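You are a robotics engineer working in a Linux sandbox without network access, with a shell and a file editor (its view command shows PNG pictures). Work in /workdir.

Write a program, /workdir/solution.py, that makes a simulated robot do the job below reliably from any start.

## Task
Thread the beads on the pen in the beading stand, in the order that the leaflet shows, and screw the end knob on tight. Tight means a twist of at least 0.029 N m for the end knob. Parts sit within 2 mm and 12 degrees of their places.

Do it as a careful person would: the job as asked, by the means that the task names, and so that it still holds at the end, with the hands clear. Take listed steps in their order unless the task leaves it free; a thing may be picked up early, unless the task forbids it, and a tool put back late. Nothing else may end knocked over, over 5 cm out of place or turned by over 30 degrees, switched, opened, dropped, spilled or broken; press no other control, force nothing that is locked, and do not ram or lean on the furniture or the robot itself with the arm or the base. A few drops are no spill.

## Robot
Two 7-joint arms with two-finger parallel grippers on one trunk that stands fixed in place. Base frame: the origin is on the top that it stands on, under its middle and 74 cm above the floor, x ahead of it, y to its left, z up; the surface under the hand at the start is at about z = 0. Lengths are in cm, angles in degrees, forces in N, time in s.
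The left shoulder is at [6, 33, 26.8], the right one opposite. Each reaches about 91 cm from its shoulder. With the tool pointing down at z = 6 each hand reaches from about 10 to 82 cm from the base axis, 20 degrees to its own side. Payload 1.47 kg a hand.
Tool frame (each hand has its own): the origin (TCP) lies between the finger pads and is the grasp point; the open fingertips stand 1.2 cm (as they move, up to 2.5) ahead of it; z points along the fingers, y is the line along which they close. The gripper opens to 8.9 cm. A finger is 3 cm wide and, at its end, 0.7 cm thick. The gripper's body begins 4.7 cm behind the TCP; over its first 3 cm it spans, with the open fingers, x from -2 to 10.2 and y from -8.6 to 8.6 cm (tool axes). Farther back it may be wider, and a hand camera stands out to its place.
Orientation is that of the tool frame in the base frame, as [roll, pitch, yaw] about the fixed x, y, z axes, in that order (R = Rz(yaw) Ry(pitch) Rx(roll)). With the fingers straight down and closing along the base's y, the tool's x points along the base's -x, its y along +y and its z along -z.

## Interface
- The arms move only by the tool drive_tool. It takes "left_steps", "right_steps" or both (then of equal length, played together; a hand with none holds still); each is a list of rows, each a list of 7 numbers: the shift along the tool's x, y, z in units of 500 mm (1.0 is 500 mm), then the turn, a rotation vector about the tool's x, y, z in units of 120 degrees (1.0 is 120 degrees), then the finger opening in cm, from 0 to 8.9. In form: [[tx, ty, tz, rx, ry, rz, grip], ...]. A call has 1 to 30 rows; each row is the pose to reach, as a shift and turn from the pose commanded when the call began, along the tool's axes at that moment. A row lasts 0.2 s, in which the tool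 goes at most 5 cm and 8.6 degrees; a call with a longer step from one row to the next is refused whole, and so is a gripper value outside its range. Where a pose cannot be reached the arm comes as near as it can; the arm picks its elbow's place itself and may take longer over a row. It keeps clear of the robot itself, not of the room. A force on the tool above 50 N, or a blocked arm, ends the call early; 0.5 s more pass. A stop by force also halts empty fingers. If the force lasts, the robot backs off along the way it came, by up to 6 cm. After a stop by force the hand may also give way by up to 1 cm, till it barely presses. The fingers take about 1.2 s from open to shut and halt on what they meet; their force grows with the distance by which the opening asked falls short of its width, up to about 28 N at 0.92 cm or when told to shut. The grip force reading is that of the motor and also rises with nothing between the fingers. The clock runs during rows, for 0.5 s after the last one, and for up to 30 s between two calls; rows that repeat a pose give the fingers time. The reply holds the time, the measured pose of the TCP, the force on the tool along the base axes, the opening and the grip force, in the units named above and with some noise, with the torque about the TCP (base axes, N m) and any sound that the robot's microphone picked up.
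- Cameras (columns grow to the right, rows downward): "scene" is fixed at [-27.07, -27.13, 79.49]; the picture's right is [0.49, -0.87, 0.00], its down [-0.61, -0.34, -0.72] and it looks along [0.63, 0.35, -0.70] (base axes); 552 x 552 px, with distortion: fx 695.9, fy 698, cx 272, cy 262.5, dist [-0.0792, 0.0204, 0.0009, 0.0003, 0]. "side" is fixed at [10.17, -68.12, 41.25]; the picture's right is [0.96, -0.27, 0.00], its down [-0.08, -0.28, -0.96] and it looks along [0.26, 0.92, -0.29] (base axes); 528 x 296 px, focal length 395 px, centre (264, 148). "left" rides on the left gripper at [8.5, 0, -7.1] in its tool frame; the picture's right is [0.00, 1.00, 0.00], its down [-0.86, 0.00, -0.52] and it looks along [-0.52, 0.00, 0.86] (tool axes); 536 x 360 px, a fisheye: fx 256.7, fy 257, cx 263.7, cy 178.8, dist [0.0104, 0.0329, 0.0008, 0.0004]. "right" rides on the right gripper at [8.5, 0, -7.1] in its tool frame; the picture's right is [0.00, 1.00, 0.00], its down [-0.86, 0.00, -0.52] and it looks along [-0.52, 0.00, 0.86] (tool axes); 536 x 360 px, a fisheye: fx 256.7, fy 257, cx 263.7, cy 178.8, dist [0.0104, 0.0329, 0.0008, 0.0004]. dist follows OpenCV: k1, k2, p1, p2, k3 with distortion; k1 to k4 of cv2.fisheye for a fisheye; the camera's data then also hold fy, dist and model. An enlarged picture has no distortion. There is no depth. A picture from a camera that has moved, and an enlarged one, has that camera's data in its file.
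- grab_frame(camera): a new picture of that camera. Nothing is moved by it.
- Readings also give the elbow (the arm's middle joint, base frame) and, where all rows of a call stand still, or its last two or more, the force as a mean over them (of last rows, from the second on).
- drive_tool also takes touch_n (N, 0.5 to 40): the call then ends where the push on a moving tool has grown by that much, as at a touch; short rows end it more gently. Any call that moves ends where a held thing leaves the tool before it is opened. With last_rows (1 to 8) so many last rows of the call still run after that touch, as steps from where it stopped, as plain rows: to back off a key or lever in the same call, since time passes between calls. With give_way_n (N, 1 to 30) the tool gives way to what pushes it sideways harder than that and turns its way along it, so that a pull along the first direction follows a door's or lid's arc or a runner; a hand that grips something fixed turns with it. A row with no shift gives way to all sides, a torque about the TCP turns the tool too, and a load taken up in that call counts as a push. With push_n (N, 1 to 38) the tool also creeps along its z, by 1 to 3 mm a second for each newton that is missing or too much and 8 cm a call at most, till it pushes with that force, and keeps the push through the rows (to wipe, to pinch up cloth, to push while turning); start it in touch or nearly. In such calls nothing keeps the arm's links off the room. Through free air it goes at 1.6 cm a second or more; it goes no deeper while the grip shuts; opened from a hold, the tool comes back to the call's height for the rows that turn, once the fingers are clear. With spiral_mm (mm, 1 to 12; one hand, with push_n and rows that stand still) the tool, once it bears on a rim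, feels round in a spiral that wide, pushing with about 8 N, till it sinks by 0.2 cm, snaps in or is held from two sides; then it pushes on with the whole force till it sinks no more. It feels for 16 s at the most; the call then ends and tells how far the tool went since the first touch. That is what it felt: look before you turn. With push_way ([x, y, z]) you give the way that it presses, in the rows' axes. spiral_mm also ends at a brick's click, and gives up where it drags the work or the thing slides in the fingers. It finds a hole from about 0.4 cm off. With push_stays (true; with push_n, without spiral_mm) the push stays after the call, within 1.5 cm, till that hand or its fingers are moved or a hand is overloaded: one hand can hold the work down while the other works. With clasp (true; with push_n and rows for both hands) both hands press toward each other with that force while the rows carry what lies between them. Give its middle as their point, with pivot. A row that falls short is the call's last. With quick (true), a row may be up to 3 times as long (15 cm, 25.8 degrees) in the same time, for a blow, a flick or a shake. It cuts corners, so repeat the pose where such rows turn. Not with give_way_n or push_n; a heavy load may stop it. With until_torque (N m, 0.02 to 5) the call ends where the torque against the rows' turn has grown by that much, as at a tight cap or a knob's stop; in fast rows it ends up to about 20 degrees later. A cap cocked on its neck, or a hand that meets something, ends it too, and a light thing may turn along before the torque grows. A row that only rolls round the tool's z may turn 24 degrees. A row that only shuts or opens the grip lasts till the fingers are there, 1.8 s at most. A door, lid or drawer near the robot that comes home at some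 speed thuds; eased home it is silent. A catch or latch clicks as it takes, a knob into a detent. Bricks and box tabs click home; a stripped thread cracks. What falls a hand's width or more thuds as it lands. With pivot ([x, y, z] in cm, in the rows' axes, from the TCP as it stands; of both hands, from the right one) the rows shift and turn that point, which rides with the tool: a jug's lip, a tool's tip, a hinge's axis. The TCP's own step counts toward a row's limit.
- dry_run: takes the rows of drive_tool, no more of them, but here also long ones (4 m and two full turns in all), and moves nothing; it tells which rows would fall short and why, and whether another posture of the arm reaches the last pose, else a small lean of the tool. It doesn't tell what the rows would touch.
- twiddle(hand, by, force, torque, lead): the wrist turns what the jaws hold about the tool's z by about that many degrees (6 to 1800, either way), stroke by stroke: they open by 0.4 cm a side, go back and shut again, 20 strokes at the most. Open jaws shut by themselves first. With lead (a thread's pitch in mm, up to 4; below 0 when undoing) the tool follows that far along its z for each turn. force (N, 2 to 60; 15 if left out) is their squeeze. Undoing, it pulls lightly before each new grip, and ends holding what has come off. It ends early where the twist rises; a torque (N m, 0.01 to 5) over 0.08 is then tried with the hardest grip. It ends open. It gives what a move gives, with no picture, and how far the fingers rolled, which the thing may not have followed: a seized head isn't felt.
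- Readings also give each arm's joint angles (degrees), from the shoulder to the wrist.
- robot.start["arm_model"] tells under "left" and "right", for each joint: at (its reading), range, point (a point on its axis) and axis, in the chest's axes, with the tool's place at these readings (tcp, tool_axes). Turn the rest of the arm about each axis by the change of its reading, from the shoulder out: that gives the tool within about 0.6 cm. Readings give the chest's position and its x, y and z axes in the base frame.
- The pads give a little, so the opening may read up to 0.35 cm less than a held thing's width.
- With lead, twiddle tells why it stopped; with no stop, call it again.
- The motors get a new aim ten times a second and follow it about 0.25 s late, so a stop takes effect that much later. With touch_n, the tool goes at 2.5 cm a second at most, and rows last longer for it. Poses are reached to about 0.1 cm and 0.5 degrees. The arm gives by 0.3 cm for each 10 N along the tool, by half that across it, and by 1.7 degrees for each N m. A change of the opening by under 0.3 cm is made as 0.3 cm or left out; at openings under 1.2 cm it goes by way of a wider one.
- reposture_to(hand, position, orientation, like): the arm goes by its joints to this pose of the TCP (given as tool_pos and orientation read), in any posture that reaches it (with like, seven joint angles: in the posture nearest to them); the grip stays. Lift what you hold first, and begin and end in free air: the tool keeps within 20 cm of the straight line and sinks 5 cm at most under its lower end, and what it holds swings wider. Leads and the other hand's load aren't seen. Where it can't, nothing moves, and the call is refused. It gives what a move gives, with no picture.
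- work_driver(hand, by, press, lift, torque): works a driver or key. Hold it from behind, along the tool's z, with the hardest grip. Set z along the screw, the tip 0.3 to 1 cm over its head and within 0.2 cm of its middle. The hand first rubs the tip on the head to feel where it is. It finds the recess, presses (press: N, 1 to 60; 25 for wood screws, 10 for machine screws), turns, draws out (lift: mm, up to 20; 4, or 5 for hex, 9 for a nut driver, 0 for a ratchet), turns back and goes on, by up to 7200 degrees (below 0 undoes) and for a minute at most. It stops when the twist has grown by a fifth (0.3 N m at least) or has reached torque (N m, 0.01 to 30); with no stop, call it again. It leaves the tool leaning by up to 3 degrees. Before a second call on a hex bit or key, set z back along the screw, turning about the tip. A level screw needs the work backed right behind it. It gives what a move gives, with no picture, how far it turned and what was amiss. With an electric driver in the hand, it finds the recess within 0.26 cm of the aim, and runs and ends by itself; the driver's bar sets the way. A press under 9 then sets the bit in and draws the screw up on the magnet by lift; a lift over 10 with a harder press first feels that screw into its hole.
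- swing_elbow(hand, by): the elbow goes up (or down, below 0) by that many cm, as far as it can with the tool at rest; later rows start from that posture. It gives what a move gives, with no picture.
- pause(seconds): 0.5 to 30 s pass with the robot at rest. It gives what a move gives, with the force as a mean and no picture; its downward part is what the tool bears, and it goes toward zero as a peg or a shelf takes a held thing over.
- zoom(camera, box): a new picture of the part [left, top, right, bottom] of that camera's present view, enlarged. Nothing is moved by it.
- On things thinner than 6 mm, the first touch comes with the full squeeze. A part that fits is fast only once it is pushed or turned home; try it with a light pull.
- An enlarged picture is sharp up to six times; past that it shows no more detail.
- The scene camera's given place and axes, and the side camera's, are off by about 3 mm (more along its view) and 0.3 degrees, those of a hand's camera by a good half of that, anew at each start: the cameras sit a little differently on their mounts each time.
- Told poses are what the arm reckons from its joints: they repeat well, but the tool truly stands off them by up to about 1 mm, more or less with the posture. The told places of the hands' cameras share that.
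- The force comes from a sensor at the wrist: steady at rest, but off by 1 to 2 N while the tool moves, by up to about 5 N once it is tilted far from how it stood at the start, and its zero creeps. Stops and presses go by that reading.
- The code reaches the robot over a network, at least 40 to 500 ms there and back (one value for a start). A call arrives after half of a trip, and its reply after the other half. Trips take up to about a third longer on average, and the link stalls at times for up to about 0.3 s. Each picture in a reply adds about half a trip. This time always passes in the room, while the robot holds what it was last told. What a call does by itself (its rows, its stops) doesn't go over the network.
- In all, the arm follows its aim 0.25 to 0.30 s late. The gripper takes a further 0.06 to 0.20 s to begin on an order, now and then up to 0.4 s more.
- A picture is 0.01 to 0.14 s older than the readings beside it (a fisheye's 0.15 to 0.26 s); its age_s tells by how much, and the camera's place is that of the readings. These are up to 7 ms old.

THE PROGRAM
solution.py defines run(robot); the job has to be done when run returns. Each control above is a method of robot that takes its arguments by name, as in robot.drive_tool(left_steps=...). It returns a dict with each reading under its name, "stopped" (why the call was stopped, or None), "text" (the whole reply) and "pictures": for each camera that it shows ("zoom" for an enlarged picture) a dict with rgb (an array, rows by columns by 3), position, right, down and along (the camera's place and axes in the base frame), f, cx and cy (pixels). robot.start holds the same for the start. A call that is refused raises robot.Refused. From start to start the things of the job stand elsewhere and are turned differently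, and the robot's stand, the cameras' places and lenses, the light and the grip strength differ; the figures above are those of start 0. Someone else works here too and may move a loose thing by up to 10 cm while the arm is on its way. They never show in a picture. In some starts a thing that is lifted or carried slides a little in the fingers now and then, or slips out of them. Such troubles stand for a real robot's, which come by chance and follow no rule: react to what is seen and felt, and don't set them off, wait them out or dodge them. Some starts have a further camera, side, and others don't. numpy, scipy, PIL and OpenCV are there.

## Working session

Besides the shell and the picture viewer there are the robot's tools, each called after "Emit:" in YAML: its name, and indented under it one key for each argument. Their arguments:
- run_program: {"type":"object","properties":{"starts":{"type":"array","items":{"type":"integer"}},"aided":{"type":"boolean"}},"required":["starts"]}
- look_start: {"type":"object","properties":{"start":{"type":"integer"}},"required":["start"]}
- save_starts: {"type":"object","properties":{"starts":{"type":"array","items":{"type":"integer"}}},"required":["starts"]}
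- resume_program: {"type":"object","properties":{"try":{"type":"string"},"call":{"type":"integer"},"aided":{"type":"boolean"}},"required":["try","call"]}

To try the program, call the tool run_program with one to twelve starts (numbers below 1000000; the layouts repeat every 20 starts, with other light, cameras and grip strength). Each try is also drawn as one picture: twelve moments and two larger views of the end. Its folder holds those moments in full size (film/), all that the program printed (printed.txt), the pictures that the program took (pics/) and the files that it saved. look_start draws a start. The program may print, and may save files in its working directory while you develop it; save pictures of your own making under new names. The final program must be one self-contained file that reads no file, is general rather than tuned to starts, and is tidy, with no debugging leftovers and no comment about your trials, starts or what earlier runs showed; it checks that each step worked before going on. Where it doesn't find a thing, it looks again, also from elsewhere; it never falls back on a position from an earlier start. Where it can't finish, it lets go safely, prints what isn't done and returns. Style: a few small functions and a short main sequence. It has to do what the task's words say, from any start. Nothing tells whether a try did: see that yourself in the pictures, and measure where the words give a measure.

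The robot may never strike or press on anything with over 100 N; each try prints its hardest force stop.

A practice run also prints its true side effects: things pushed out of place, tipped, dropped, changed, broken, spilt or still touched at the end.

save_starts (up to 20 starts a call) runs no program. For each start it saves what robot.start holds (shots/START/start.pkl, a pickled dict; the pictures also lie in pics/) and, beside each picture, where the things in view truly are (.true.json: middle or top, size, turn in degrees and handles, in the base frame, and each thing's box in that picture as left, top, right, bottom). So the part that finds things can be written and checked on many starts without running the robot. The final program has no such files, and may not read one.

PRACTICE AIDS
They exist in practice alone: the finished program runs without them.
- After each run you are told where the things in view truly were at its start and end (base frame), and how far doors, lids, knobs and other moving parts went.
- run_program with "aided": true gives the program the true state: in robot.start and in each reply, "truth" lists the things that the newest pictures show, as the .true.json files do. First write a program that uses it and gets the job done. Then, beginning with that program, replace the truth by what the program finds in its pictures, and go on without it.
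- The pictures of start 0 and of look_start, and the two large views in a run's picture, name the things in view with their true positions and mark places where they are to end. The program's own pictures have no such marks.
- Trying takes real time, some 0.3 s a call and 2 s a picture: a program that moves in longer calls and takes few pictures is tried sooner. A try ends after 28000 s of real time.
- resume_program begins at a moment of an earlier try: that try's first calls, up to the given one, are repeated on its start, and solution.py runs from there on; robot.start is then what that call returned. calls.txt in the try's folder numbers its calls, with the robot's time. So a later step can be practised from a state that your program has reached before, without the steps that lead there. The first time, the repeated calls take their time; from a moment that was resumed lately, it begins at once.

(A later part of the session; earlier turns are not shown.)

View /workdir/v/a.png

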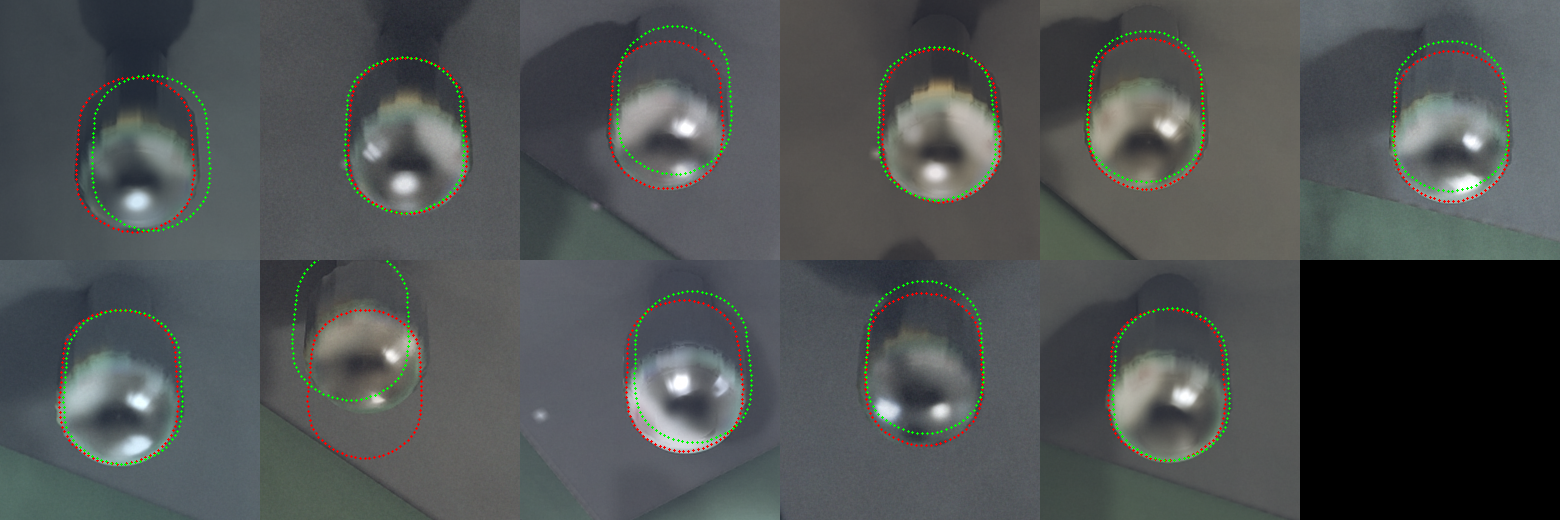

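```bash
cd /workdir && wc -l sol.py && sed -n 1,300p sol.py
```

```text
608 sol.py
"""Threads the beads on the pen in the leaflet's order and screws the end knob on tight.

Lengths are in cm and angles in degrees, in the base frame. The tool points down, and its yaw is the
direction in which the hand camera stands out from it.
"""
from collections import namedtuple

import cv2
import numpy as np
from numpy.linalg import norm
from scipy.optimize import linear_sum_assignment
from scipy.spatial.transform import Rotation

X, Y, Z = np.eye(3)

Shape = namedtuple("Shape", "width height profile")
Part = namedtuple("Part", "name shape hue saturation")
Outline = namedtuple("Outline", "name z length width radius yaws")
Sighting = namedtuple("Sighting", "score yaw place")


def mirrored(*half):
    return tuple((radius, sign * z) for radius, z in half for sign in (1, -1))


# The kit. A profile lists (radius, height over the middle) of a body that is round about z.
DISC = Shape(1.46, 0.75, mirrored((0.74, 0.14), (0.73, 0.265), (0.675, 0.34)))
SPACER = Shape(1.16, 0.5, mirrored((0.585, 0.115), (0.575, 0.19), (0.545, 0.235)))
BALL = Shape(2.0, 1.78, mirrored((0.985, 0.12), (0.968, 0.38), (0.864, 0.62), (0.697, 0.8), (0.493, 0.88)))
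CAP = Shape(1.28, 1.4, ((0.606, -0.7), (0.61, 0.18), (0.59, 0.4), (0.477, 0.58), (0.14, 0.7)))
BARREL = Shape(1.1, 1.3, mirrored((0.545, 0.45), (0.47, 0.63)))
ROD = Shape(0.24, 1.2, ((0.117, -1.2), (0.117, -0.1), (0.04, 0)))
BEADS = [Part("green disc", DISC, 133, 0.5), Part("blue disc", DISC, -137, 0.5),
         Part("purple disc", DISC, -98, 0.43), Part("red disc", DISC, -2, 0.55),
         Part("pink ball", BALL, -22, 0.4)] + 4 * [Part("gold spacer", SPACER, 38, 0.5)]
KNOB, SPARE = Part("end knob", CAP, 0, 0), Part("white or black barrel", BARREL, 0, 0)
BOARD = Outline("bead board", 0.4, 13, 5, 0, range(0, 180, 3))
STAND = Outline("beading stand", 0.8, 0, 0, 4.6, range(1))
LEAFLET = Outline("leaflet", 0, 21, 0, 0, range(-126, -53, 3))
PEGS = [(along, across) for along in np.linspace(-10.5, 10.5, 6) for across in (-2.3, 2.3)]
PEG_TOP, COLLAR_TOP, ROD_TIP = 2.2, 9.35, 17.0

# The robot. Fixtures are (x, y, radius); the footprint is the hand's outline in the tool's x and y.
FINGERTIPS, TRAVEL, DEEPEST = 2.5, 24, 13.2
FIXTURES = [(2, 0, 7), (6, 33, 8), (6, -33, 8)]
FOOTPRINT = np.array([(10.2, 2.5), (10.2, -2.5), (6, 0), (0, 8), (0, -8), (0, 4), (0, -4), (-3, 0)])
VIEWS = [(12, 8, 41, 0), (8, -2, 40, -30), (7, 14, 42, 25), (18, 6, 45, 0)]
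WORK_AREA = (23, -3)
TIGHT = 0.036


class Unfinished(Exception):
    """A step of the job could not be done."""


def heading(yaw):
    return np.array([np.cos(np.radians(yaw)), np.sin(np.radians(yaw)), 0])


def bearing(way):
    return np.degrees(np.arctan2(way[1], way[0]))


def wrap(angle):
    return (angle + 180) % 360 - 180


def level(place, z):
    return np.array([place[0], place[1], z])


def pointing(yaw, pitch):
    return Rotation.from_euler("xyz", [180, pitch, yaw], degrees=True)


# ---------------------------------------------------------------- pictures

def project(picture, points):
    """Pixels of points in a fisheye picture or an enlarged one."""
    axes = np.array([picture["right"], picture["down"], picture["along"]])
    seen = (points - picture["position"]) @ axes.T
    if picture.get("model") == "fisheye":
        off_axis = np.hypot(seen[..., 0], seen[..., 1]) + 1e-9
        angle = np.arctan2(off_axis, seen[..., 2])
        scale = angle * np.polyval([*picture["dist"][::-1], 1], angle ** 2) / off_axis
    else:
        scale = 1 / np.maximum(seen[..., 2], 1e-3)
    focal = picture["f"], picture.get("fy", picture["f"])
    return (seen[..., :2] * scale[..., None] * focal + (picture["cx"], picture["cy"])).astype(np.float32)


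def flatten(picture, centre, half, scale, across=X, up=Y):
    """A square of a plane as seen from straight on, at scale pixels per cm, and the pixels' places."""
    steps = np.arange(-half * scale, half * scale + 1) / scale
    points = centre + steps[:, None, None] * across + steps[:, None] * up
    image = cv2.remap(picture["rgb"], project(picture, points), None, cv2.INTER_LINEAR)
    return image.astype(np.float32), points


def colour(rgb):
    """Hue and saturation as the angle and length of a complex number."""
    return rgb @ np.exp(2j * np.pi * np.arange(3) / 3) / (rgb.max(-1) + 1e-3)


def colour_error(picture, centre, part):
    """How far the colour at centre, taken against the grey around it, is from the part's."""
    spot = np.median(flatten(picture, centre, 0.5, 12)[0], (0, 1))
    around = np.median(flatten(picture, level(centre, BOARD.z), 2, 12)[0], (0, 1))
    return abs(colour(spot / (around + 1)) - part.saturation * np.exp(1j * np.radians(part.hue)))


def silhouette(picture, centre, shape):
    """Evenly spread points on the shape's outline as the camera sees it, and their normals there."""
    circle = np.array([heading(angle) for angle in range(0, 360, 3)])
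    surface = np.vstack([radius * circle + z * Z for radius, z in shape.profile])
    pixels = project(picture, centre + surface)
    hull = cv2.convexHull(pixels, returnPoints=False)[:, 0]
    hull = np.r_[hull, hull[0]]
    length = np.r_[0, np.cumsum(norm(np.diff(pixels[hull], axis=0), axis=1))]
    even = np.linspace(0, length[-1], 90, endpoint=False)
    points = np.array([np.interp(even, length, axis) for axis in surface[hull].T]).T
    pixels = project(picture, centre + points)
    tangents = np.roll(pixels, 1, 0) - np.roll(pixels, -1, 0)
    return points, tangents[:, ::-1] * (1, -1) / (norm(tangents, axis=1, keepdims=True) + 1e-6)


def edge_scores(picture, centres, shape, blur):
    """For each centre, how well edges in the picture follow the shape's outline (1 at best)."""
    image = cv2.GaussianBlur(picture["rgb"].astype(np.float32), (0, 0), blur)
    points, normals = silhouette(picture, centres.mean(0), shape)
    pixels = project(picture, centres[:, None] + points)
    gx, gy = (cv2.remap(np.gradient(image, axis=axis), pixels, None, cv2.INTER_LINEAR) for axis in (1, 0))
    nx, ny = normals.T[:, :, None].astype(np.float32)
    across, along = norm(gx * nx + gy * ny, axis=2), norm(gx * ny - gy * nx, axis=2)
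    return ((across - along) / (across + along + 0.025 * image.mean())).mean(1)


def fit_shape(pictures, shape, guess, reach):
    """The score and the place of the shape's best fit within reach (x, y, z) of a guess."""
    centre = guess
    for step, blur in ((0.065, 2.5), (0.02, 1.5), (0.008, 1.2)):
        axes = [np.arange(-int(r / step), int(r / step) + 1) * step for r in reach]
        centres = centre + np.stack(np.meshgrid(*axes), -1).reshape(-1, 3)
        scores = np.mean([edge_scores(picture, centres, shape, blur) for picture in pictures], 0)
        centre, reach = centres[scores.argmax()], np.minimum(reach, 3 * step)
    return scores.max(), centre


def match_outline(picture, outline, centre=WORK_AREA, half=45, scale=3):
    """Where the outline best parts a grey thing from the green table around it."""
    image, points = flatten(picture, level(centre, outline.z), half, scale)
    seen = image.any(2) & (points[..., 0] > 3)
    green = cv2.GaussianBlur(np.log(image + 8) @ np.float32([-0.5, 1, -0.5]), (0, 0), 0.7)
    green -= np.percentile(green[seen], 70)
    table = np.float32(np.interp(green, [-0.36, -0.24, -0.08, -0.03], [0, -0.5, -0.5, 0.5]) * seen)
    size = int((outline.length + outline.radius + 2) * scale)
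    steps = np.arange(-size, size + 1) / scale
    sightings = []
    for yaw in outline.yaws:
        cos, sin, _ = heading(yaw)
        u, v = steps[:, None] * cos + steps * sin, steps * cos - steps[:, None] * sin
        box = np.maximum(abs(u) - outline.length, abs(v) - outline.width)
        outside = np.hypot(u, v) - outline.radius if outline.radius else box
        kernel = np.clip(outside * scale, -1, 1) * (abs(outside) * scale < 4)
        kernel /= np.where(kernel > 0, kernel[kernel > 0].sum(), -kernel[kernel < 0].sum())
        scores = cv2.filter2D(table, -1, np.float32(kernel), borderType=cv2.BORDER_CONSTANT)
        best = np.unravel_index(scores.argmax(), scores.shape)
        sightings.append(Sighting(scores[best], yaw, points[best]))
    return max(sightings, key=lambda sighting: sighting.score)


def leaflet_axes(yaw):
    """The ways across and up the leaflet's face, which leans back by 30 degrees."""
    return np.array([heading(yaw), 0.5 * heading(yaw + 90) + 0.866 * Z])


def match_leaflet(picture, board):
    """Where, behind the board, the leaflet's foot and sides best part bright paper from green table."""
    bright_and_grey = np.log(np.float32(picture["rgb"]) + 8) @ np.float32([[1.7, 17], [0, -34], [1.7, 17]])
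    cues = cv2.GaussianBlur(bright_and_grey, (0, 0), 1)
    places = level(board.place, 0) + np.mgrid[5:38, -20:45, 0:1].reshape(3, -1).T
    rims = [[(u, margin) for u in range(-20, 21, 2)]
            + [(side * (LEAFLET.length - margin), v) for side in (-1, 1) for v in range(2, 12)]
            for margin in (0.9, -0.9)]
    sightings = []
    for yaw in LEAFLET.yaws:
        inside, outside = (cv2.remap(cues, project(picture, places[:, None] + rim @ leaflet_axes(yaw)), None,
                                     cv2.INTER_LINEAR, borderValue=(np.nan, np.nan)) for rim in rims)
        scores = np.nan_to_num(np.clip((inside - outside).min(2), 0, 1)).mean(1)
        sightings.append(Sighting(scores.max(), yaw, places[scores.argmax()]))
    return max(sightings, key=lambda sighting: sighting.score)


def icon_colours(picture, leaflet, scale=6):
    """Colours of the part icons in the leaflet's steps 2 to 10, which stand in rows of five."""
    across, up = leaflet_axes(leaflet.yaw)
    image, _ = flatten(picture, leaflet.place + 22 * up, 30, scale, across, up)
    image = cv2.GaussianBlur(image, (0, 0), 0.25 * scale)
    paper = cv2.morphologyEx(image, cv2.MORPH_CLOSE, np.ones((4 * scale + 1,) * 2))
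    colours = colour(image / (paper + 1))
    strength = np.float32(abs(colours) * (image / (paper + 1)).max(2))
    steps = np.arange(1, len(BEADS) + 1)
    grid = np.int32(scale * (30 + np.c_[7.97 * (steps % 5) - 12.8, 4.5 - 8.85 * (steps // 5)]))
    shifts = np.mgrid[-4 * scale:4 * scale, -2 * scale:2 * scale].reshape(2, -1).T
    nearby = cv2.dilate(strength, np.ones((scale + 1,) * 2))
    grid += max(shifts, key=lambda shift: np.log(nearby[tuple((grid + shift).T)] + 0.02).sum())
    cells = [np.s_[u - scale:u + scale, v - scale:v + scale] for u, v in grid]
    return np.array([colours[cell].flat[strength[cell].argmax()] for cell in cells])


# ---------------------------------------------------------------- the arm

class Arm:
    def __init__(self, robot, hand):
        self.robot, self.hand, self.reading = robot, hand, robot.start
        self.side = 1 if hand == "left" else -1
        self.shoulder = np.array([6, 33 * self.side, 0])
        self.yaw, self.grip, self.camera_error, self.last_grasp = 180, 8.9, np.zeros(3), None
        self.mount = self.frame(), self.place, self.turn

    def read(self, name):
        return np.array(self.reading[f"{self.hand}_{name}"])

    @property
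    def place(self):
        return self.read("tool_pos")

    @property
    def turn(self):
        return Rotation.from_euler("xyz", self.read("orientation"), degrees=True)

    @property
    def pose(self):
        _, pitch, yaw = self.read("orientation")
        return np.r_[self.place, self.yaw + wrap(yaw - self.yaw), pitch]

    def rows(self, poses):
        back = self.turn.inv()
        return [[*back.apply(pose[:3] - self.place) / 50,
                 *(back * pointing(*pose[3:])).as_rotvec(degrees=True) / 120, self.grip] for pose in poses]

    def steps(self, rows):
        return {f"{self.hand}_steps": np.array(rows, float).tolist()}

    def drive(self, rows, **guard):
        self.reading = self.robot.drive_tool(**self.steps(rows), **guard)

    @staticmethod
    def line(start, goal, shift, turn):
        count = int(max(norm((goal - start)[:3]) / shift, norm((goal - start)[3:]) / turn)) + 1
        return list(np.linspace(start, goal, count + 1)[1:])

    def reaches(self, *goals):
        """Whether the tool can go through these poses (x, y, z, yaw, pitch)."""
        poses = [self.pose]
        for goal in goals:
            poses += self.line(poses[-1], np.array(goal), 30, 60)
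        return "every row is in reach" in self.robot.dry_run(**self.steps(self.rows(poses[1:])))["text"]

    def lowest(self, place):
        """How low the tool gets over a place before the elbow is fully folded."""
        out = norm((place - self.shoulder)[:2]) - 7.6
        return 2.1 + np.sqrt(max(16 ** 2 - out ** 2, 0))

    def move(self, place, yaw=None, pitch=0, step=4, **guard):
        """Goes straight to a pose and tells whether the tool got there."""
        goal = np.r_[place, self.yaw if yaw is None else yaw, pitch]
        for _ in range(4):
            poses = self.line(self.pose, goal, step, 6)
            self.drive(self.rows((poses + [goal])[:29]), **guard)
            self.yaw = poses[:29][-1][3]
            if len(poses) <= 29 or self.reading["stopped"]:
                break
        return norm(self.pose[:3] - place) < 0.3 and abs(self.pose[3] - goal[3]) < 3

    def rise(self, z=TRAVEL):
        for _ in range(3):
            if self.place[2] > z - 0.3 or self.move(level(self.place, z)):
                return
        raise Unfinished("the hand could not be raised")

    def roll(self, angle):
        """Turns the tool clockwise on the spot, and returns the torque about the vertical once it rests."""
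        turns = np.linspace(0, angle, int(abs(angle) / 16) + 2)[1:]
        self.drive([[0, 0, 0, 0, 0, turn / 120, self.grip] for turn in [*turns, angle]])
        self.yaw -= angle
        return self.read("wrist_torque")[2]

    def reposture(self, place, yaw, pitch, like):
        """Goes to a pose in the posture nearest to those joint angles, and tells whether it could."""
        try:
            self.reading = self.robot.reposture_to(hand=self.hand, position=np.float64(place).tolist(),
                                                   orientation=[180, pitch, float(yaw)], like=like)
        except self.robot.Refused:
            return False
        self.yaw = yaw
        return True

    def park(self):
        self.rise(42)
```

```bash
cd /workdir && sed -n 300,620p sol.py
```

```text
        self.rise(42)
        if not self.reposture([25, 58 * self.side, 44], 0, 0, [30, -50, -40, 104, -32, 114, -13]):
            raise Unfinished(f"the {self.hand} arm could not be parked")

    def overlook(self, place, yaw, pitch=0):
        """Goes to a pose high up, in a posture that leaves the wrist room to turn."""
        self.rise()
        self.move(place)
        swing = float(-self.side * bearing(place - self.shoulder))
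        return self.reposture(place, yaw, pitch, [swing, -30, 0, 110, 0, 90, float(swing + self.side * yaw)])

        self.grip = opening
        self.drive([[0, 0, 0, 0, 0, 0, opening]])

    def holds(self, shape):
        return abs(self.read("opening") - shape.width) < 0.13

    def corrected(self, picture):
        return {**picture, "position": picture["position"] - self.turn.apply(self.camera_error)}

    def frame(self):
        return self.corrected(self.robot.grab_frame(camera=self.hand)["pictures"][self.hand])

    def zoom(self, point, half):
        """An enlarged picture that reaches half pixels of the hand's camera to each side of a point."""
        picture, place, turn = self.mount
        pixel = project(picture, place + (turn * self.turn.inv()).apply(point - self.place))
        u, v = np.clip(pixel, half, np.array(picture["rgb"].shape[1::-1]) - half - 1).astype(int).tolist()
        reply = self.robot.zoom(camera=self.hand, box=[u - half, v - half, u + half, v + half])
        return self.corrected(reply["pictures"]["zoom"])


# ---------------------------------------------------------------- finding things

def survey(arm, scene, attempt=0):
    """Finds the board, the stand and the leaflet anew; each attempt begins at another viewpoint."""
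    found = {}
    for *offset, yaw in np.roll(VIEWS, -attempt, 0):
        arm.overlook(level(scene[BOARD].place if BOARD in scene else WORK_AREA, 0) + offset, yaw)
        picture = arm.frame()
        for outline in {BOARD, STAND} - set(found):
            if (sighting := match_outline(picture, outline)).score > 0.6:
                found[outline] = sighting
        if BOARD in found and (sighting := match_leaflet(picture, found[BOARD])).score > 0.4:
            found[LEAFLET] = sighting
        scene.update(found)
        if len(found) == 3:
            return
    for outline in {BOARD, STAND, LEAFLET} - set(scene):
        raise Unfinished(f"the {outline.name} was not found")


def read_leaflet(arm, scene):
    """The beads in the order of the leaflet's steps."""
    for attempt in range(len(VIEWS)):
        survey(arm, scene, attempt)
        facing = scene[LEAFLET].yaw - 90
        middle = scene[LEAFLET].place + 22 * leaflet_axes(scene[LEAFLET].yaw)[1]
        views = {yaw: level(middle + 24 * heading(yaw), 41) for yaw in range(facing - 45, facing + 46, 15)}
        yaw = sorted(views, key=lambda yaw: abs(norm((views[yaw] - arm.shoulder)[:2]) - 35)
                     + abs(yaw - facing) / 3)[attempt]
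        if arm.overlook(views[yaw], yaw, 30):
            icons = icon_colours(arm.zoom(middle, 165), scene[LEAFLET])
            errors = abs(wrap(np.angle(icons, deg=True)[:, None] - [bead.hue for bead in BEADS]))
            steps, beads = linear_sum_assignment(errors ** 2)
            if errors[steps, beads].max() < 25 and abs(icons).min() > 0.12:
                return [BEADS[bead] for bead in beads]
    raise Unfinished("the leaflet could not be read")


def peg_places(board):
    return [board.place + u * heading(board.yaw) + v * heading(board.yaw + 90) for u, v in PEGS]


def choose_arm(left, right, scene):
    """The left arm, unless the pen stands too near to it and the right one gets down to every peg."""
    if left.lowest(scene[STAND].place) < DEEPEST or max(map(right.lowest, peg_places(scene[BOARD]))) > 3.8:
        return left
    left.move(left.place)
    left.park()
    survey(right, scene)
    return right


def clearance(place, yaw, scene):
    """The least room, up to 4 cm, between the hand at this pose and the things that stand around."""
    points = place + FOOTPRINT @ [heading(yaw), heading(yaw + 90)]
    posts = FIXTURES + ([(*scene[STAND].place[:2], 2.5)] if place[2] < ROD_TIP - 5 else [])
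    room = [norm(points[:, :2] - (x, y), axis=1).min() - radius for x, y, radius in posts]
    before_leaflet = (scene[LEAFLET].place - points) @ heading(scene[LEAFLET].yaw + 90)
    return min(*room, before_leaflet.min() + 0.5 * (place[2] + 3), 4)


def hover(arm, place, scene, shun=None):
    """Goes over a place at a yaw that lets the hand go straight down to it and up again."""
    outward, place = bearing(place - arm.shoulder), level(place, max(place[2], arm.lowest(place)))
    yaws = [outward + turn for turn in range(-105, 106, 15) if shun is None or abs(outward + turn - shun) > 70]
    for yaw in sorted(yaws, key=lambda yaw: abs(yaw - outward) / 100 - clearance(place, yaw, scene)):
        heights = TRAVEL, place[2], place[2] + 2, place[2] + 5, TRAVEL
        if arm.reaches(*[[*level(place, z), yaw, 0] for z in heights]) and arm.move(level(place, TRAVEL), yaw):
            return True
    return False


def find_tip(arm, scene, shun=None, height_reach=0):
    """Goes over the pen and finds the tip of its rod in two pictures taken side by side."""
    for attempt, spread in enumerate((4, 2.5, 6, 4)):
        guess = level(scene[STAND].place, ROD_TIP)
        if hover(arm, level(guess, DEEPEST), scene, shun):
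            pictures = []
            for side in (-spread, spread):
                arm.move(level(guess, TRAVEL) + side * heading(arm.yaw + 90) - attempt * heading(arm.yaw))
                pictures.append(arm.zoom(guess - Z, 45))
            _, tip = fit_shape(pictures, ROD, guess, (1, 1, height_reach))
            if all(fit_shape([picture], ROD, tip, (0.1, 0.1, 0))[0] > 0.31 for picture in pictures):
                return tip
        survey(arm, scene, attempt)
    raise Unfinished("the pen's rod was not found")


def calibrate(arm, scene):
    """Learns how the hand's camera is off its told place, by sighting the rod's tip at two yaws."""
    for _ in range(3):
        first, first_turn = find_tip(arm, scene, None, 0.9), arm.turn.as_matrix()
        second, second_turn = find_tip(arm, scene, arm.yaw, 0.9), arm.turn.as_matrix()
        sideways = np.linalg.solve((first_turn - second_turn)[:2, :2], (first - second)[:2])
        error = np.r_[sideways, ROD_TIP - (first[2] + second[2]) / 2]
        if norm(error) < 1:
            arm.camera_error += error
            return
    raise Unfinished("the pen does not stand still")


def likeness(picture, part, peg, reach):
    """How much the thing on a peg looks like the part: by shape and colour, by shape alone, and its place."""
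    score, centre = fit_shape([picture], part.shape, level(peg, PEG_TOP + part.shape.height / 2), (reach, reach, 0))
    return score - 2 * max(colour_error(picture, centre, part), 0.13), score, centre


def likely_places(arm, part, scene):
    """The places on the board that look most like the part."""
    _, yaw, place = scene[BOARD]
    picture = arm.zoom(place, 90)
    board = match_outline(picture, BOARD._replace(yaws=np.arange(yaw - 3, yaw + 3.1, 0.5)), place, 17, 8)
    fits = sorted((likeness(picture, part, peg, 0.25) for peg in peg_places(board)), key=lambda fit: -fit[0])
    return [centre for _, _, centre in fits[:3]]


def inspect(arm, part, guess):
    """The exact place of the part as seen from near by, or None if something else lies there."""
    picture = arm.zoom(guess, 45)
    fits = {other: likeness(picture, other, guess, 0.5) for other in {*BEADS, KNOB, SPARE}}
    _, score, centre = fits[part]
    return centre if score > 0.22 and max(fits, key=lambda other: fits[other][0]) == part else None


# ---------------------------------------------------------------- the job

def grasp_point(part, centre):
    """The TCP's place for a grasp: the fingertips clear the board, and leave the knob's foot free."""
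    return level(centre, PEG_TOP + FINGERTIPS + (0.15 if part is KNOB else -0.7))


def pick(arm, part, scene):
    """Takes the part off its peg and returns where it lies in the tool's frame."""
    arm.set_grip(part.shape.width + 1.4)
    for attempt in range(len(VIEWS)):
        survey(arm, scene, attempt)
        for guess in likely_places(arm, part, scene):
            if hover(arm, grasp_point(part, guess), scene) and arm.move(level(guess, 9), touch_n=8):
                centre = inspect(arm, part, guess)
                if centre is not None and arm.move(level(centre, 7)) and arm.move(
                        grasp_point(part, centre), step=0.5, touch_n=4):
                    arm.set_grip(0)
                    if arm.holds(part.shape):
                        arm.last_grasp, in_hand = arm.pose, arm.turn.inv().apply(centre - arm.place)
                        arm.move(arm.place + 2 * Z, step=0.5)
                        arm.rise()
                        return in_hand
                    arm.set_grip(part.shape.width + 1.4)
            arm.rise()
    raise Unfinished(f"the {part.name} could not be picked up")


def let_go(arm):
    """Sets a part that is still held back on its peg, and lifts the open hand clear."""
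    if arm.grip == 0 and arm.read("opening") > 0.5:
        place, yaw = arm.last_grasp[:3], arm.last_grasp[3]
        arm.move(level(arm.place, TRAVEL))
        arm.move(level(place, TRAVEL), yaw)
        arm.move(place, touch_n=3)
    arm.set_grip(3.2)
    arm.move(level(arm.place, TRAVEL))


def set_on_rod(arm, part, in_hand, floor, scene):
    """Lowers the held part on the rod by feel, with the TCP down to floor at most, and opens the hand.

    Returns the rod's tip, or None if the part did not go on.
    """
    tip = find_tip(arm, scene)
    arm.move(level(tip, 22))
    hand, expected = arm.place, arm.place + arm.turn.apply(in_hand)
    picture = arm.zoom(expected, 40)
    _, centre = fit_shape([picture], part.shape, expected, (0.7, 0.7, 0))
    if abs((centre - expected) @ heading(arm.yaw)) > 0.15:
        _, centre = fit_shape([picture], part.shape, expected, (0.7, 0.7, 0.7))
    for nudge in [0 * X] + [radius * heading(arm.yaw + turn) for radius in (0.15, 0.3) for turn in (0, 180, 90, 270)]:
        contact = tip + hand - centre + part.shape.height / 2 * Z + nudge
        arm.move(contact + 0.7 * Z, touch_n=4)
        arm.move(level(contact, min(max(floor, arm.lowest(tip)), contact[2] - 0.8)), step=0.3, touch_n=2)
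        if not arm.holds(part.shape):
            break
        if arm.place[2] < contact[2] - (0.25 if part is KNOB else 0.5):
            arm.set_grip(part.shape.width + 1.2)
            return tip
        felt = level(centre, hand[2] - arm.place[2] + ROD_TIP + part.shape.height / 2)
        _, centre = fit_shape([picture], part.shape, felt, (0.7, 0.7, 0))
        arm.move(arm.place + Z)
    let_go(arm)
    return None


def seen_on_rod(arm, bead, middle):
    """Whether the bead lies on the rod with its middle there, as seen from above or from either side."""
    arm.rise(ROD_TIP + 4)
    for side in (0, 3, -3):
        arm.move(level(middle, ROD_TIP + 4) + side * heading(arm.yaw + 90))
        picture = arm.zoom(middle, 45)
        score, centre = fit_shape([picture], bead.shape, middle, (0.4, 0.4, 0.15))
        hue = np.angle(colour(np.median(flatten(picture, centre, 0.45, 12)[0], (0, 1))), deg=True)
        if score - abs(wrap(hue - bead.hue)) / 300 > 0.38:
            return True
    return False


def thread(arm, bead, top, scene):
    """Threads a bead on the stack whose top is at that height."""
    for _ in range(3):
        tip = set_on_rod(arm, bead, pick(arm, bead, scene), max(DEEPEST, top + FINGERTIPS + 0.1), scene)
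        if tip is not None and seen_on_rod(arm, bead, level(tip, top + bead.shape.height / 2)):
            return
    raise Unfinished(f"the {bead.name} is not on the rod")


def free_yaws(arm, place, scene):
    """The highest and the lowest yaw to which the hand can turn at this place."""
    ends = []
    for step in (15, -15):
        yaw = arm.yaw
        while (abs(yaw - arm.yaw) < 90 and clearance(place, yaw + step, scene) > 0
               and arm.reaches([*place, yaw + step + np.sign(step) * 8, 0])):
            yaw += step
        ends.append(yaw)
    return ends


def screw_down(arm, tip, scene):
    """Turns the knob on the rod, stroke by stroke, till the twist is high in two steps running.

    Returns False if the knob is not there.
    """
    place = level(tip, ROD_TIP + 2.2)
    arm.move(place)
    high, low = free_yaws(arm, place, scene)
    arm.move(place, high)
    twists = [0]
    for _ in range(int(3200 / max(high - low, 15))):
        idle = np.mean([arm.roll(arm.yaw - high), arm.roll(0)])
        arm.set_grip(0)
        gripped = arm.holds(KNOB.shape)
        while gripped and arm.yaw > low + 1 and min(twists[-2:]) < TIGHT:
            twists.append(arm.roll(min(arm.yaw - low, 30 if twists[-1] < TIGHT / 2 else 15)) - idle)
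        arm.set_grip(2.4)
        if not gripped or min(twists[-2:]) >= TIGHT:
            return gripped
    raise Unfinished("the end knob does not get tight")


def fasten(arm, scene):
    """Screws the end knob on tight."""
    for _ in range(3):
        tip = set_on_rod(arm, KNOB, pick(arm, KNOB, scene), np.inf, scene)
        if tip is not None and screw_down(arm, tip, scene):
            return
    raise Unfinished("the end knob is not on the rod")


def run(robot):
    arm, right = Arm(robot, "left"), Arm(robot, "right")
    scene, undone = {}, BEADS + [KNOB]
    try:
        right.park()
        arm.rise(42)
        undone = read_leaflet(arm, scene) + [KNOB]
        arm = choose_arm(arm, right, scene)
        arm.set_grip(3.2)
        calibrate(arm, scene)
        top = COLLAR_TOP
        while undone[0] is not KNOB:
            thread(arm, undone[0], top, scene)
            top += undone.pop(0).shape.height
        fasten(arm, scene)
        print("The beads are threaded and the end knob is tight.")
    except (Unfinished, robot.Refused) as reason:
        print(f"Stopped: {reason}. Not done: {', '.join(part.name for part in undone)}.")
    let_go(arm)
    arm.move(level(arm.place, 32))
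```

```bash
cd /workdir && cat shim.py && cat dev.py && cat rep.py && ls && ls runs | tail -30
```

```text
import sys; sys.path.insert(0,'/workdir')
import importlib, dev
importlib.reload(dev)
def run(robot): dev.run(robot)
"""Dev harness: runs sol.py with logging and picture saving."""
import sys,os,pickle,time,traceback,inspect,importlib
sys.path.insert(0,'/workdir')
import numpy as np, cv2
np.set_printoptions(suppress=True,precision=2,linewidth=250)
def instrument(S,robot):
    f=open('log.txt','w'); os.makedirs('z',exist_ok=True); st=dict(n=0,calls=0,truth=None,t0=time.time(),known={})
    def log(*a): print(*a,file=f,flush=True)
    def fmt(x):
        if isinstance(x,S['Part']): return x.name
        if isinstance(x,S['Outline']): return x.name
        if isinstance(x,S['Shape']): return [k for k,v in S.items() if v is x and k.isupper()][0]
        if isinstance(x,(float,np.floating)): return f'{x:.3f}'
        if isinstance(x,np.ndarray): return str(x) if x.size<13 else '..'
        if isinstance(x,dict) or isinstance(x,S['Arm']): return ''
        if isinstance(x,(list,tuple)): return '('+' '.join(fmt(y) for y in x)+')'
        return str(x)
    class Proxy:
        Refused=robot.Refused; start=robot.start
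        def __getattr__(s,name):
            def call(**kw):
                try: r=getattr(robot,name)(**kw)
                except robot.Refused as e: log('REFUSED',name,e); raise
                st['calls']+=1
                if r.get('truth'): st['truth']=r['truth']
                if name=='dry_run':
                    if 'every row' not in r['text']: log('      dry',r['text'][:160].replace('\n',' '))
                    return r
                h=kw.get('hand') or kw.get('camera') or ('left' if 'left_steps' in kw else 'right' if 'right_steps' in kw else st.get('h','left')); st['h']=h
                if name in('drive_tool','reposture_to','pause'):
                    extra=[(k,v) for k,v in r.items() if not k.startswith(('left','right','chest')) and k not in('text','pictures','truth','time','stopped')]
                    log(f"    #{st['calls']} {name[:5]} {h[0]} t{r['time']}",r[h+'_tool_pos'],r[h+'_orientation'],'F',r[h+'_force'],'Tz',r[h+'_wrist_torque'][2],'op',r[h+'_opening'],'j',np.round(r[h+'_joint angles']).astype(int),('STOP '+r['stopped']) if r['stopped'] else '',('SOUND '+str(extra)) if extra else '')
                return r
            return call
    def wrap(name):
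        fn=S[name]
        def w(*a,**k):
            if name in BIG: log(f'{name}>',*[fmt(x) for x in a])
            r=fn(*a,**k); 
            if name=='fit_shape' and inspect.stack()[1].function in('likeness',): return r
            if name=='likeness': return r
            log(f'  {name}',*[fmt(x) for x in a],'=',fmt(r)); return r
        S[name]=w
    BIG=('thread','fasten','calibrate','pick','set_on_rod','screw_down','read_leaflet')
    for n in BIG+('fit_shape','match_outline','match_leaflet','hover','find_tip','inspect','likely_places','free_yaws','choose_arm','seen_on_rod','let_go'):
        if n in S: wrap(n)
    ic=S['icon_colours']
    def icw(*a,**k):
        r=ic(*a,**k); log('  icons',np.angle(r,deg=True).round(),abs(r)); return r
    S['icon_colours']=icw
    A=S['Arm']
    def saver(name):
        fn=getattr(A,name)
        def w(self,*a,**k):
            c=fn(self,*a,**k); st['n']+=1; tag=f"z/{st['n']:03d}_{inspect.stack()[1].function.strip('<>')}"
            pickle.dump(dict(c,args=a,p=self.place,R=self.turn.as_matrix(),truth=st['truth'],err=self.camera_error.copy(),op=self.read('opening')),open(tag+'.pkl','wb')); cv2.imwrite(tag+'.jpg',c['rgb'][:,:,::-1],[1,92]); log('    pic',tag,fmt(a)); return c
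        setattr(A,name,w)
    saver('frame'); saver('zoom')
    S['print']=lambda *a:(log('PRINT',*a),print(*a))
    return Proxy(),log,st
def load_sol(path='/workdir/sol.py'):
    S={'__name__':'sol'}; src=open(path).read(); open('sol_used.py','w').write(src); exec(compile(src,path,'exec'),S); return S
def run(robot,main=None):
    S=load_sol(); p,log,st=instrument(S,robot)
    try: (main or (lambda S,p,log,st:S['run'](p)))(S,p,log,st)
    except Exception: log('EXC',traceback.format_exc()); print('EXC',traceback.format_exc()[-400:])
    log('END calls',st['calls'],'pics',st['n'],'real',round(time.time()-st['t0']))
import sys,glob,re,numpy as np
for d in sorted(glob.glob(sys.argv[1])):
    L=open(d+'/log.txt').read().split('\n')
    cnt=lambda p:sum(bool(re.search(p,l)) for l in L)
    print(d[5:],L[-2],'arm','R' if cnt('drive r')>20 else 'L','| picks',cnt('^pick>'),'surv',cnt('pic .*_survey'),'insp',cnt('pic .*_inspect'),'tip',cnt('pic .*_find_tip')/2,'seen',cnt('pic .*_seen_on'),'stops',cnt('STOP'),'dry',cnt('  dry'),'ref',cnt('REFUSED'),'free3d',cnt(r'0.700 0.700 0.700'))
    sc=lambda p:[float(m[1]) for l in L if (m:=re.search(p+r'.* = \((\S+) ',l))]
    mn=lambda p:min(sc(p),default=None)
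    print('   min board',mn('match_outline  bead board ='),'stand',mn('match_outline  beading'),'leaf',mn('match_leaflet'),'rod',mn(r'ROD .*0.100 0.100'),'inhand',mn('0.700 0.700 0'),'seen',mn('0.400 0.400 0.150'))
    k=[i for i,l in enumerate(L) if l.startswith('screw_down>')]
    if k:
        K=[l for l in L[k[-1]:] if ' drive ' in l]
        tz=[float(re.search(r'Tz (\S+)',l)[1]) for l in K]; yaw=[float(re.search(r'\] \[\S+ \S+ (\S+)\]',l)[1]) for l in K]; op=[float(re.search(r'op (\S+)',l)[1]) for l in K]
        tot=sum((yaw[i-1]-yaw[i]+180)%360-180 for i in range(1,len(K)) if op[i]<1.6 and op[i-1]<1.6)
        print('   knob',[l.split('=')[1] for l in L if 'free_yaws' in l],'turned',round(tot),'Tz',tz[-13:-2],'minop',min(op))
    for l in L:
        if 'EXC' in l or 'REFUSED' in l or ('STOP' in l and 'as much as' not in l) or ('SOUND' in l and 'sound' in l): print('   !',l[:60],l[l.find('STOP'):][:200] if 'STOP' in l else l[-150:])
__pycache__
collect.py
collect2.py
dev.py
last.sh
lay.py
lib.py
mont.py
p1.py
p2.py
p3.py
p4.py
p5.py
p6.py
pics
probe.py
rep.py
runs
shim.py
shim_leaf.py
shots
sol.py
sol_v1.py
solution.py
start0
t1.py
t10.py
t11.py
t12.py
t13.py
t14.py
t15.py
t2.py
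t3.py
t4.py
t5.py
t6.py
t7.py
t8.py
t9.py
tr.py
v
vis.py
016_start25
016_start27
016_start32
016_start37
017_start4
018_start41
019_start41
020_start42
020_start44
020_start52
020_start57
021_start64
021_start77
022_start64
022_start77
023_start101
023_start112
024_start112
025_start102
025_start105
025_start112
025_start114
025_start116
025_start119
026_start120
026_start123
026_start126
026_start127
026_start128
026_start139
```

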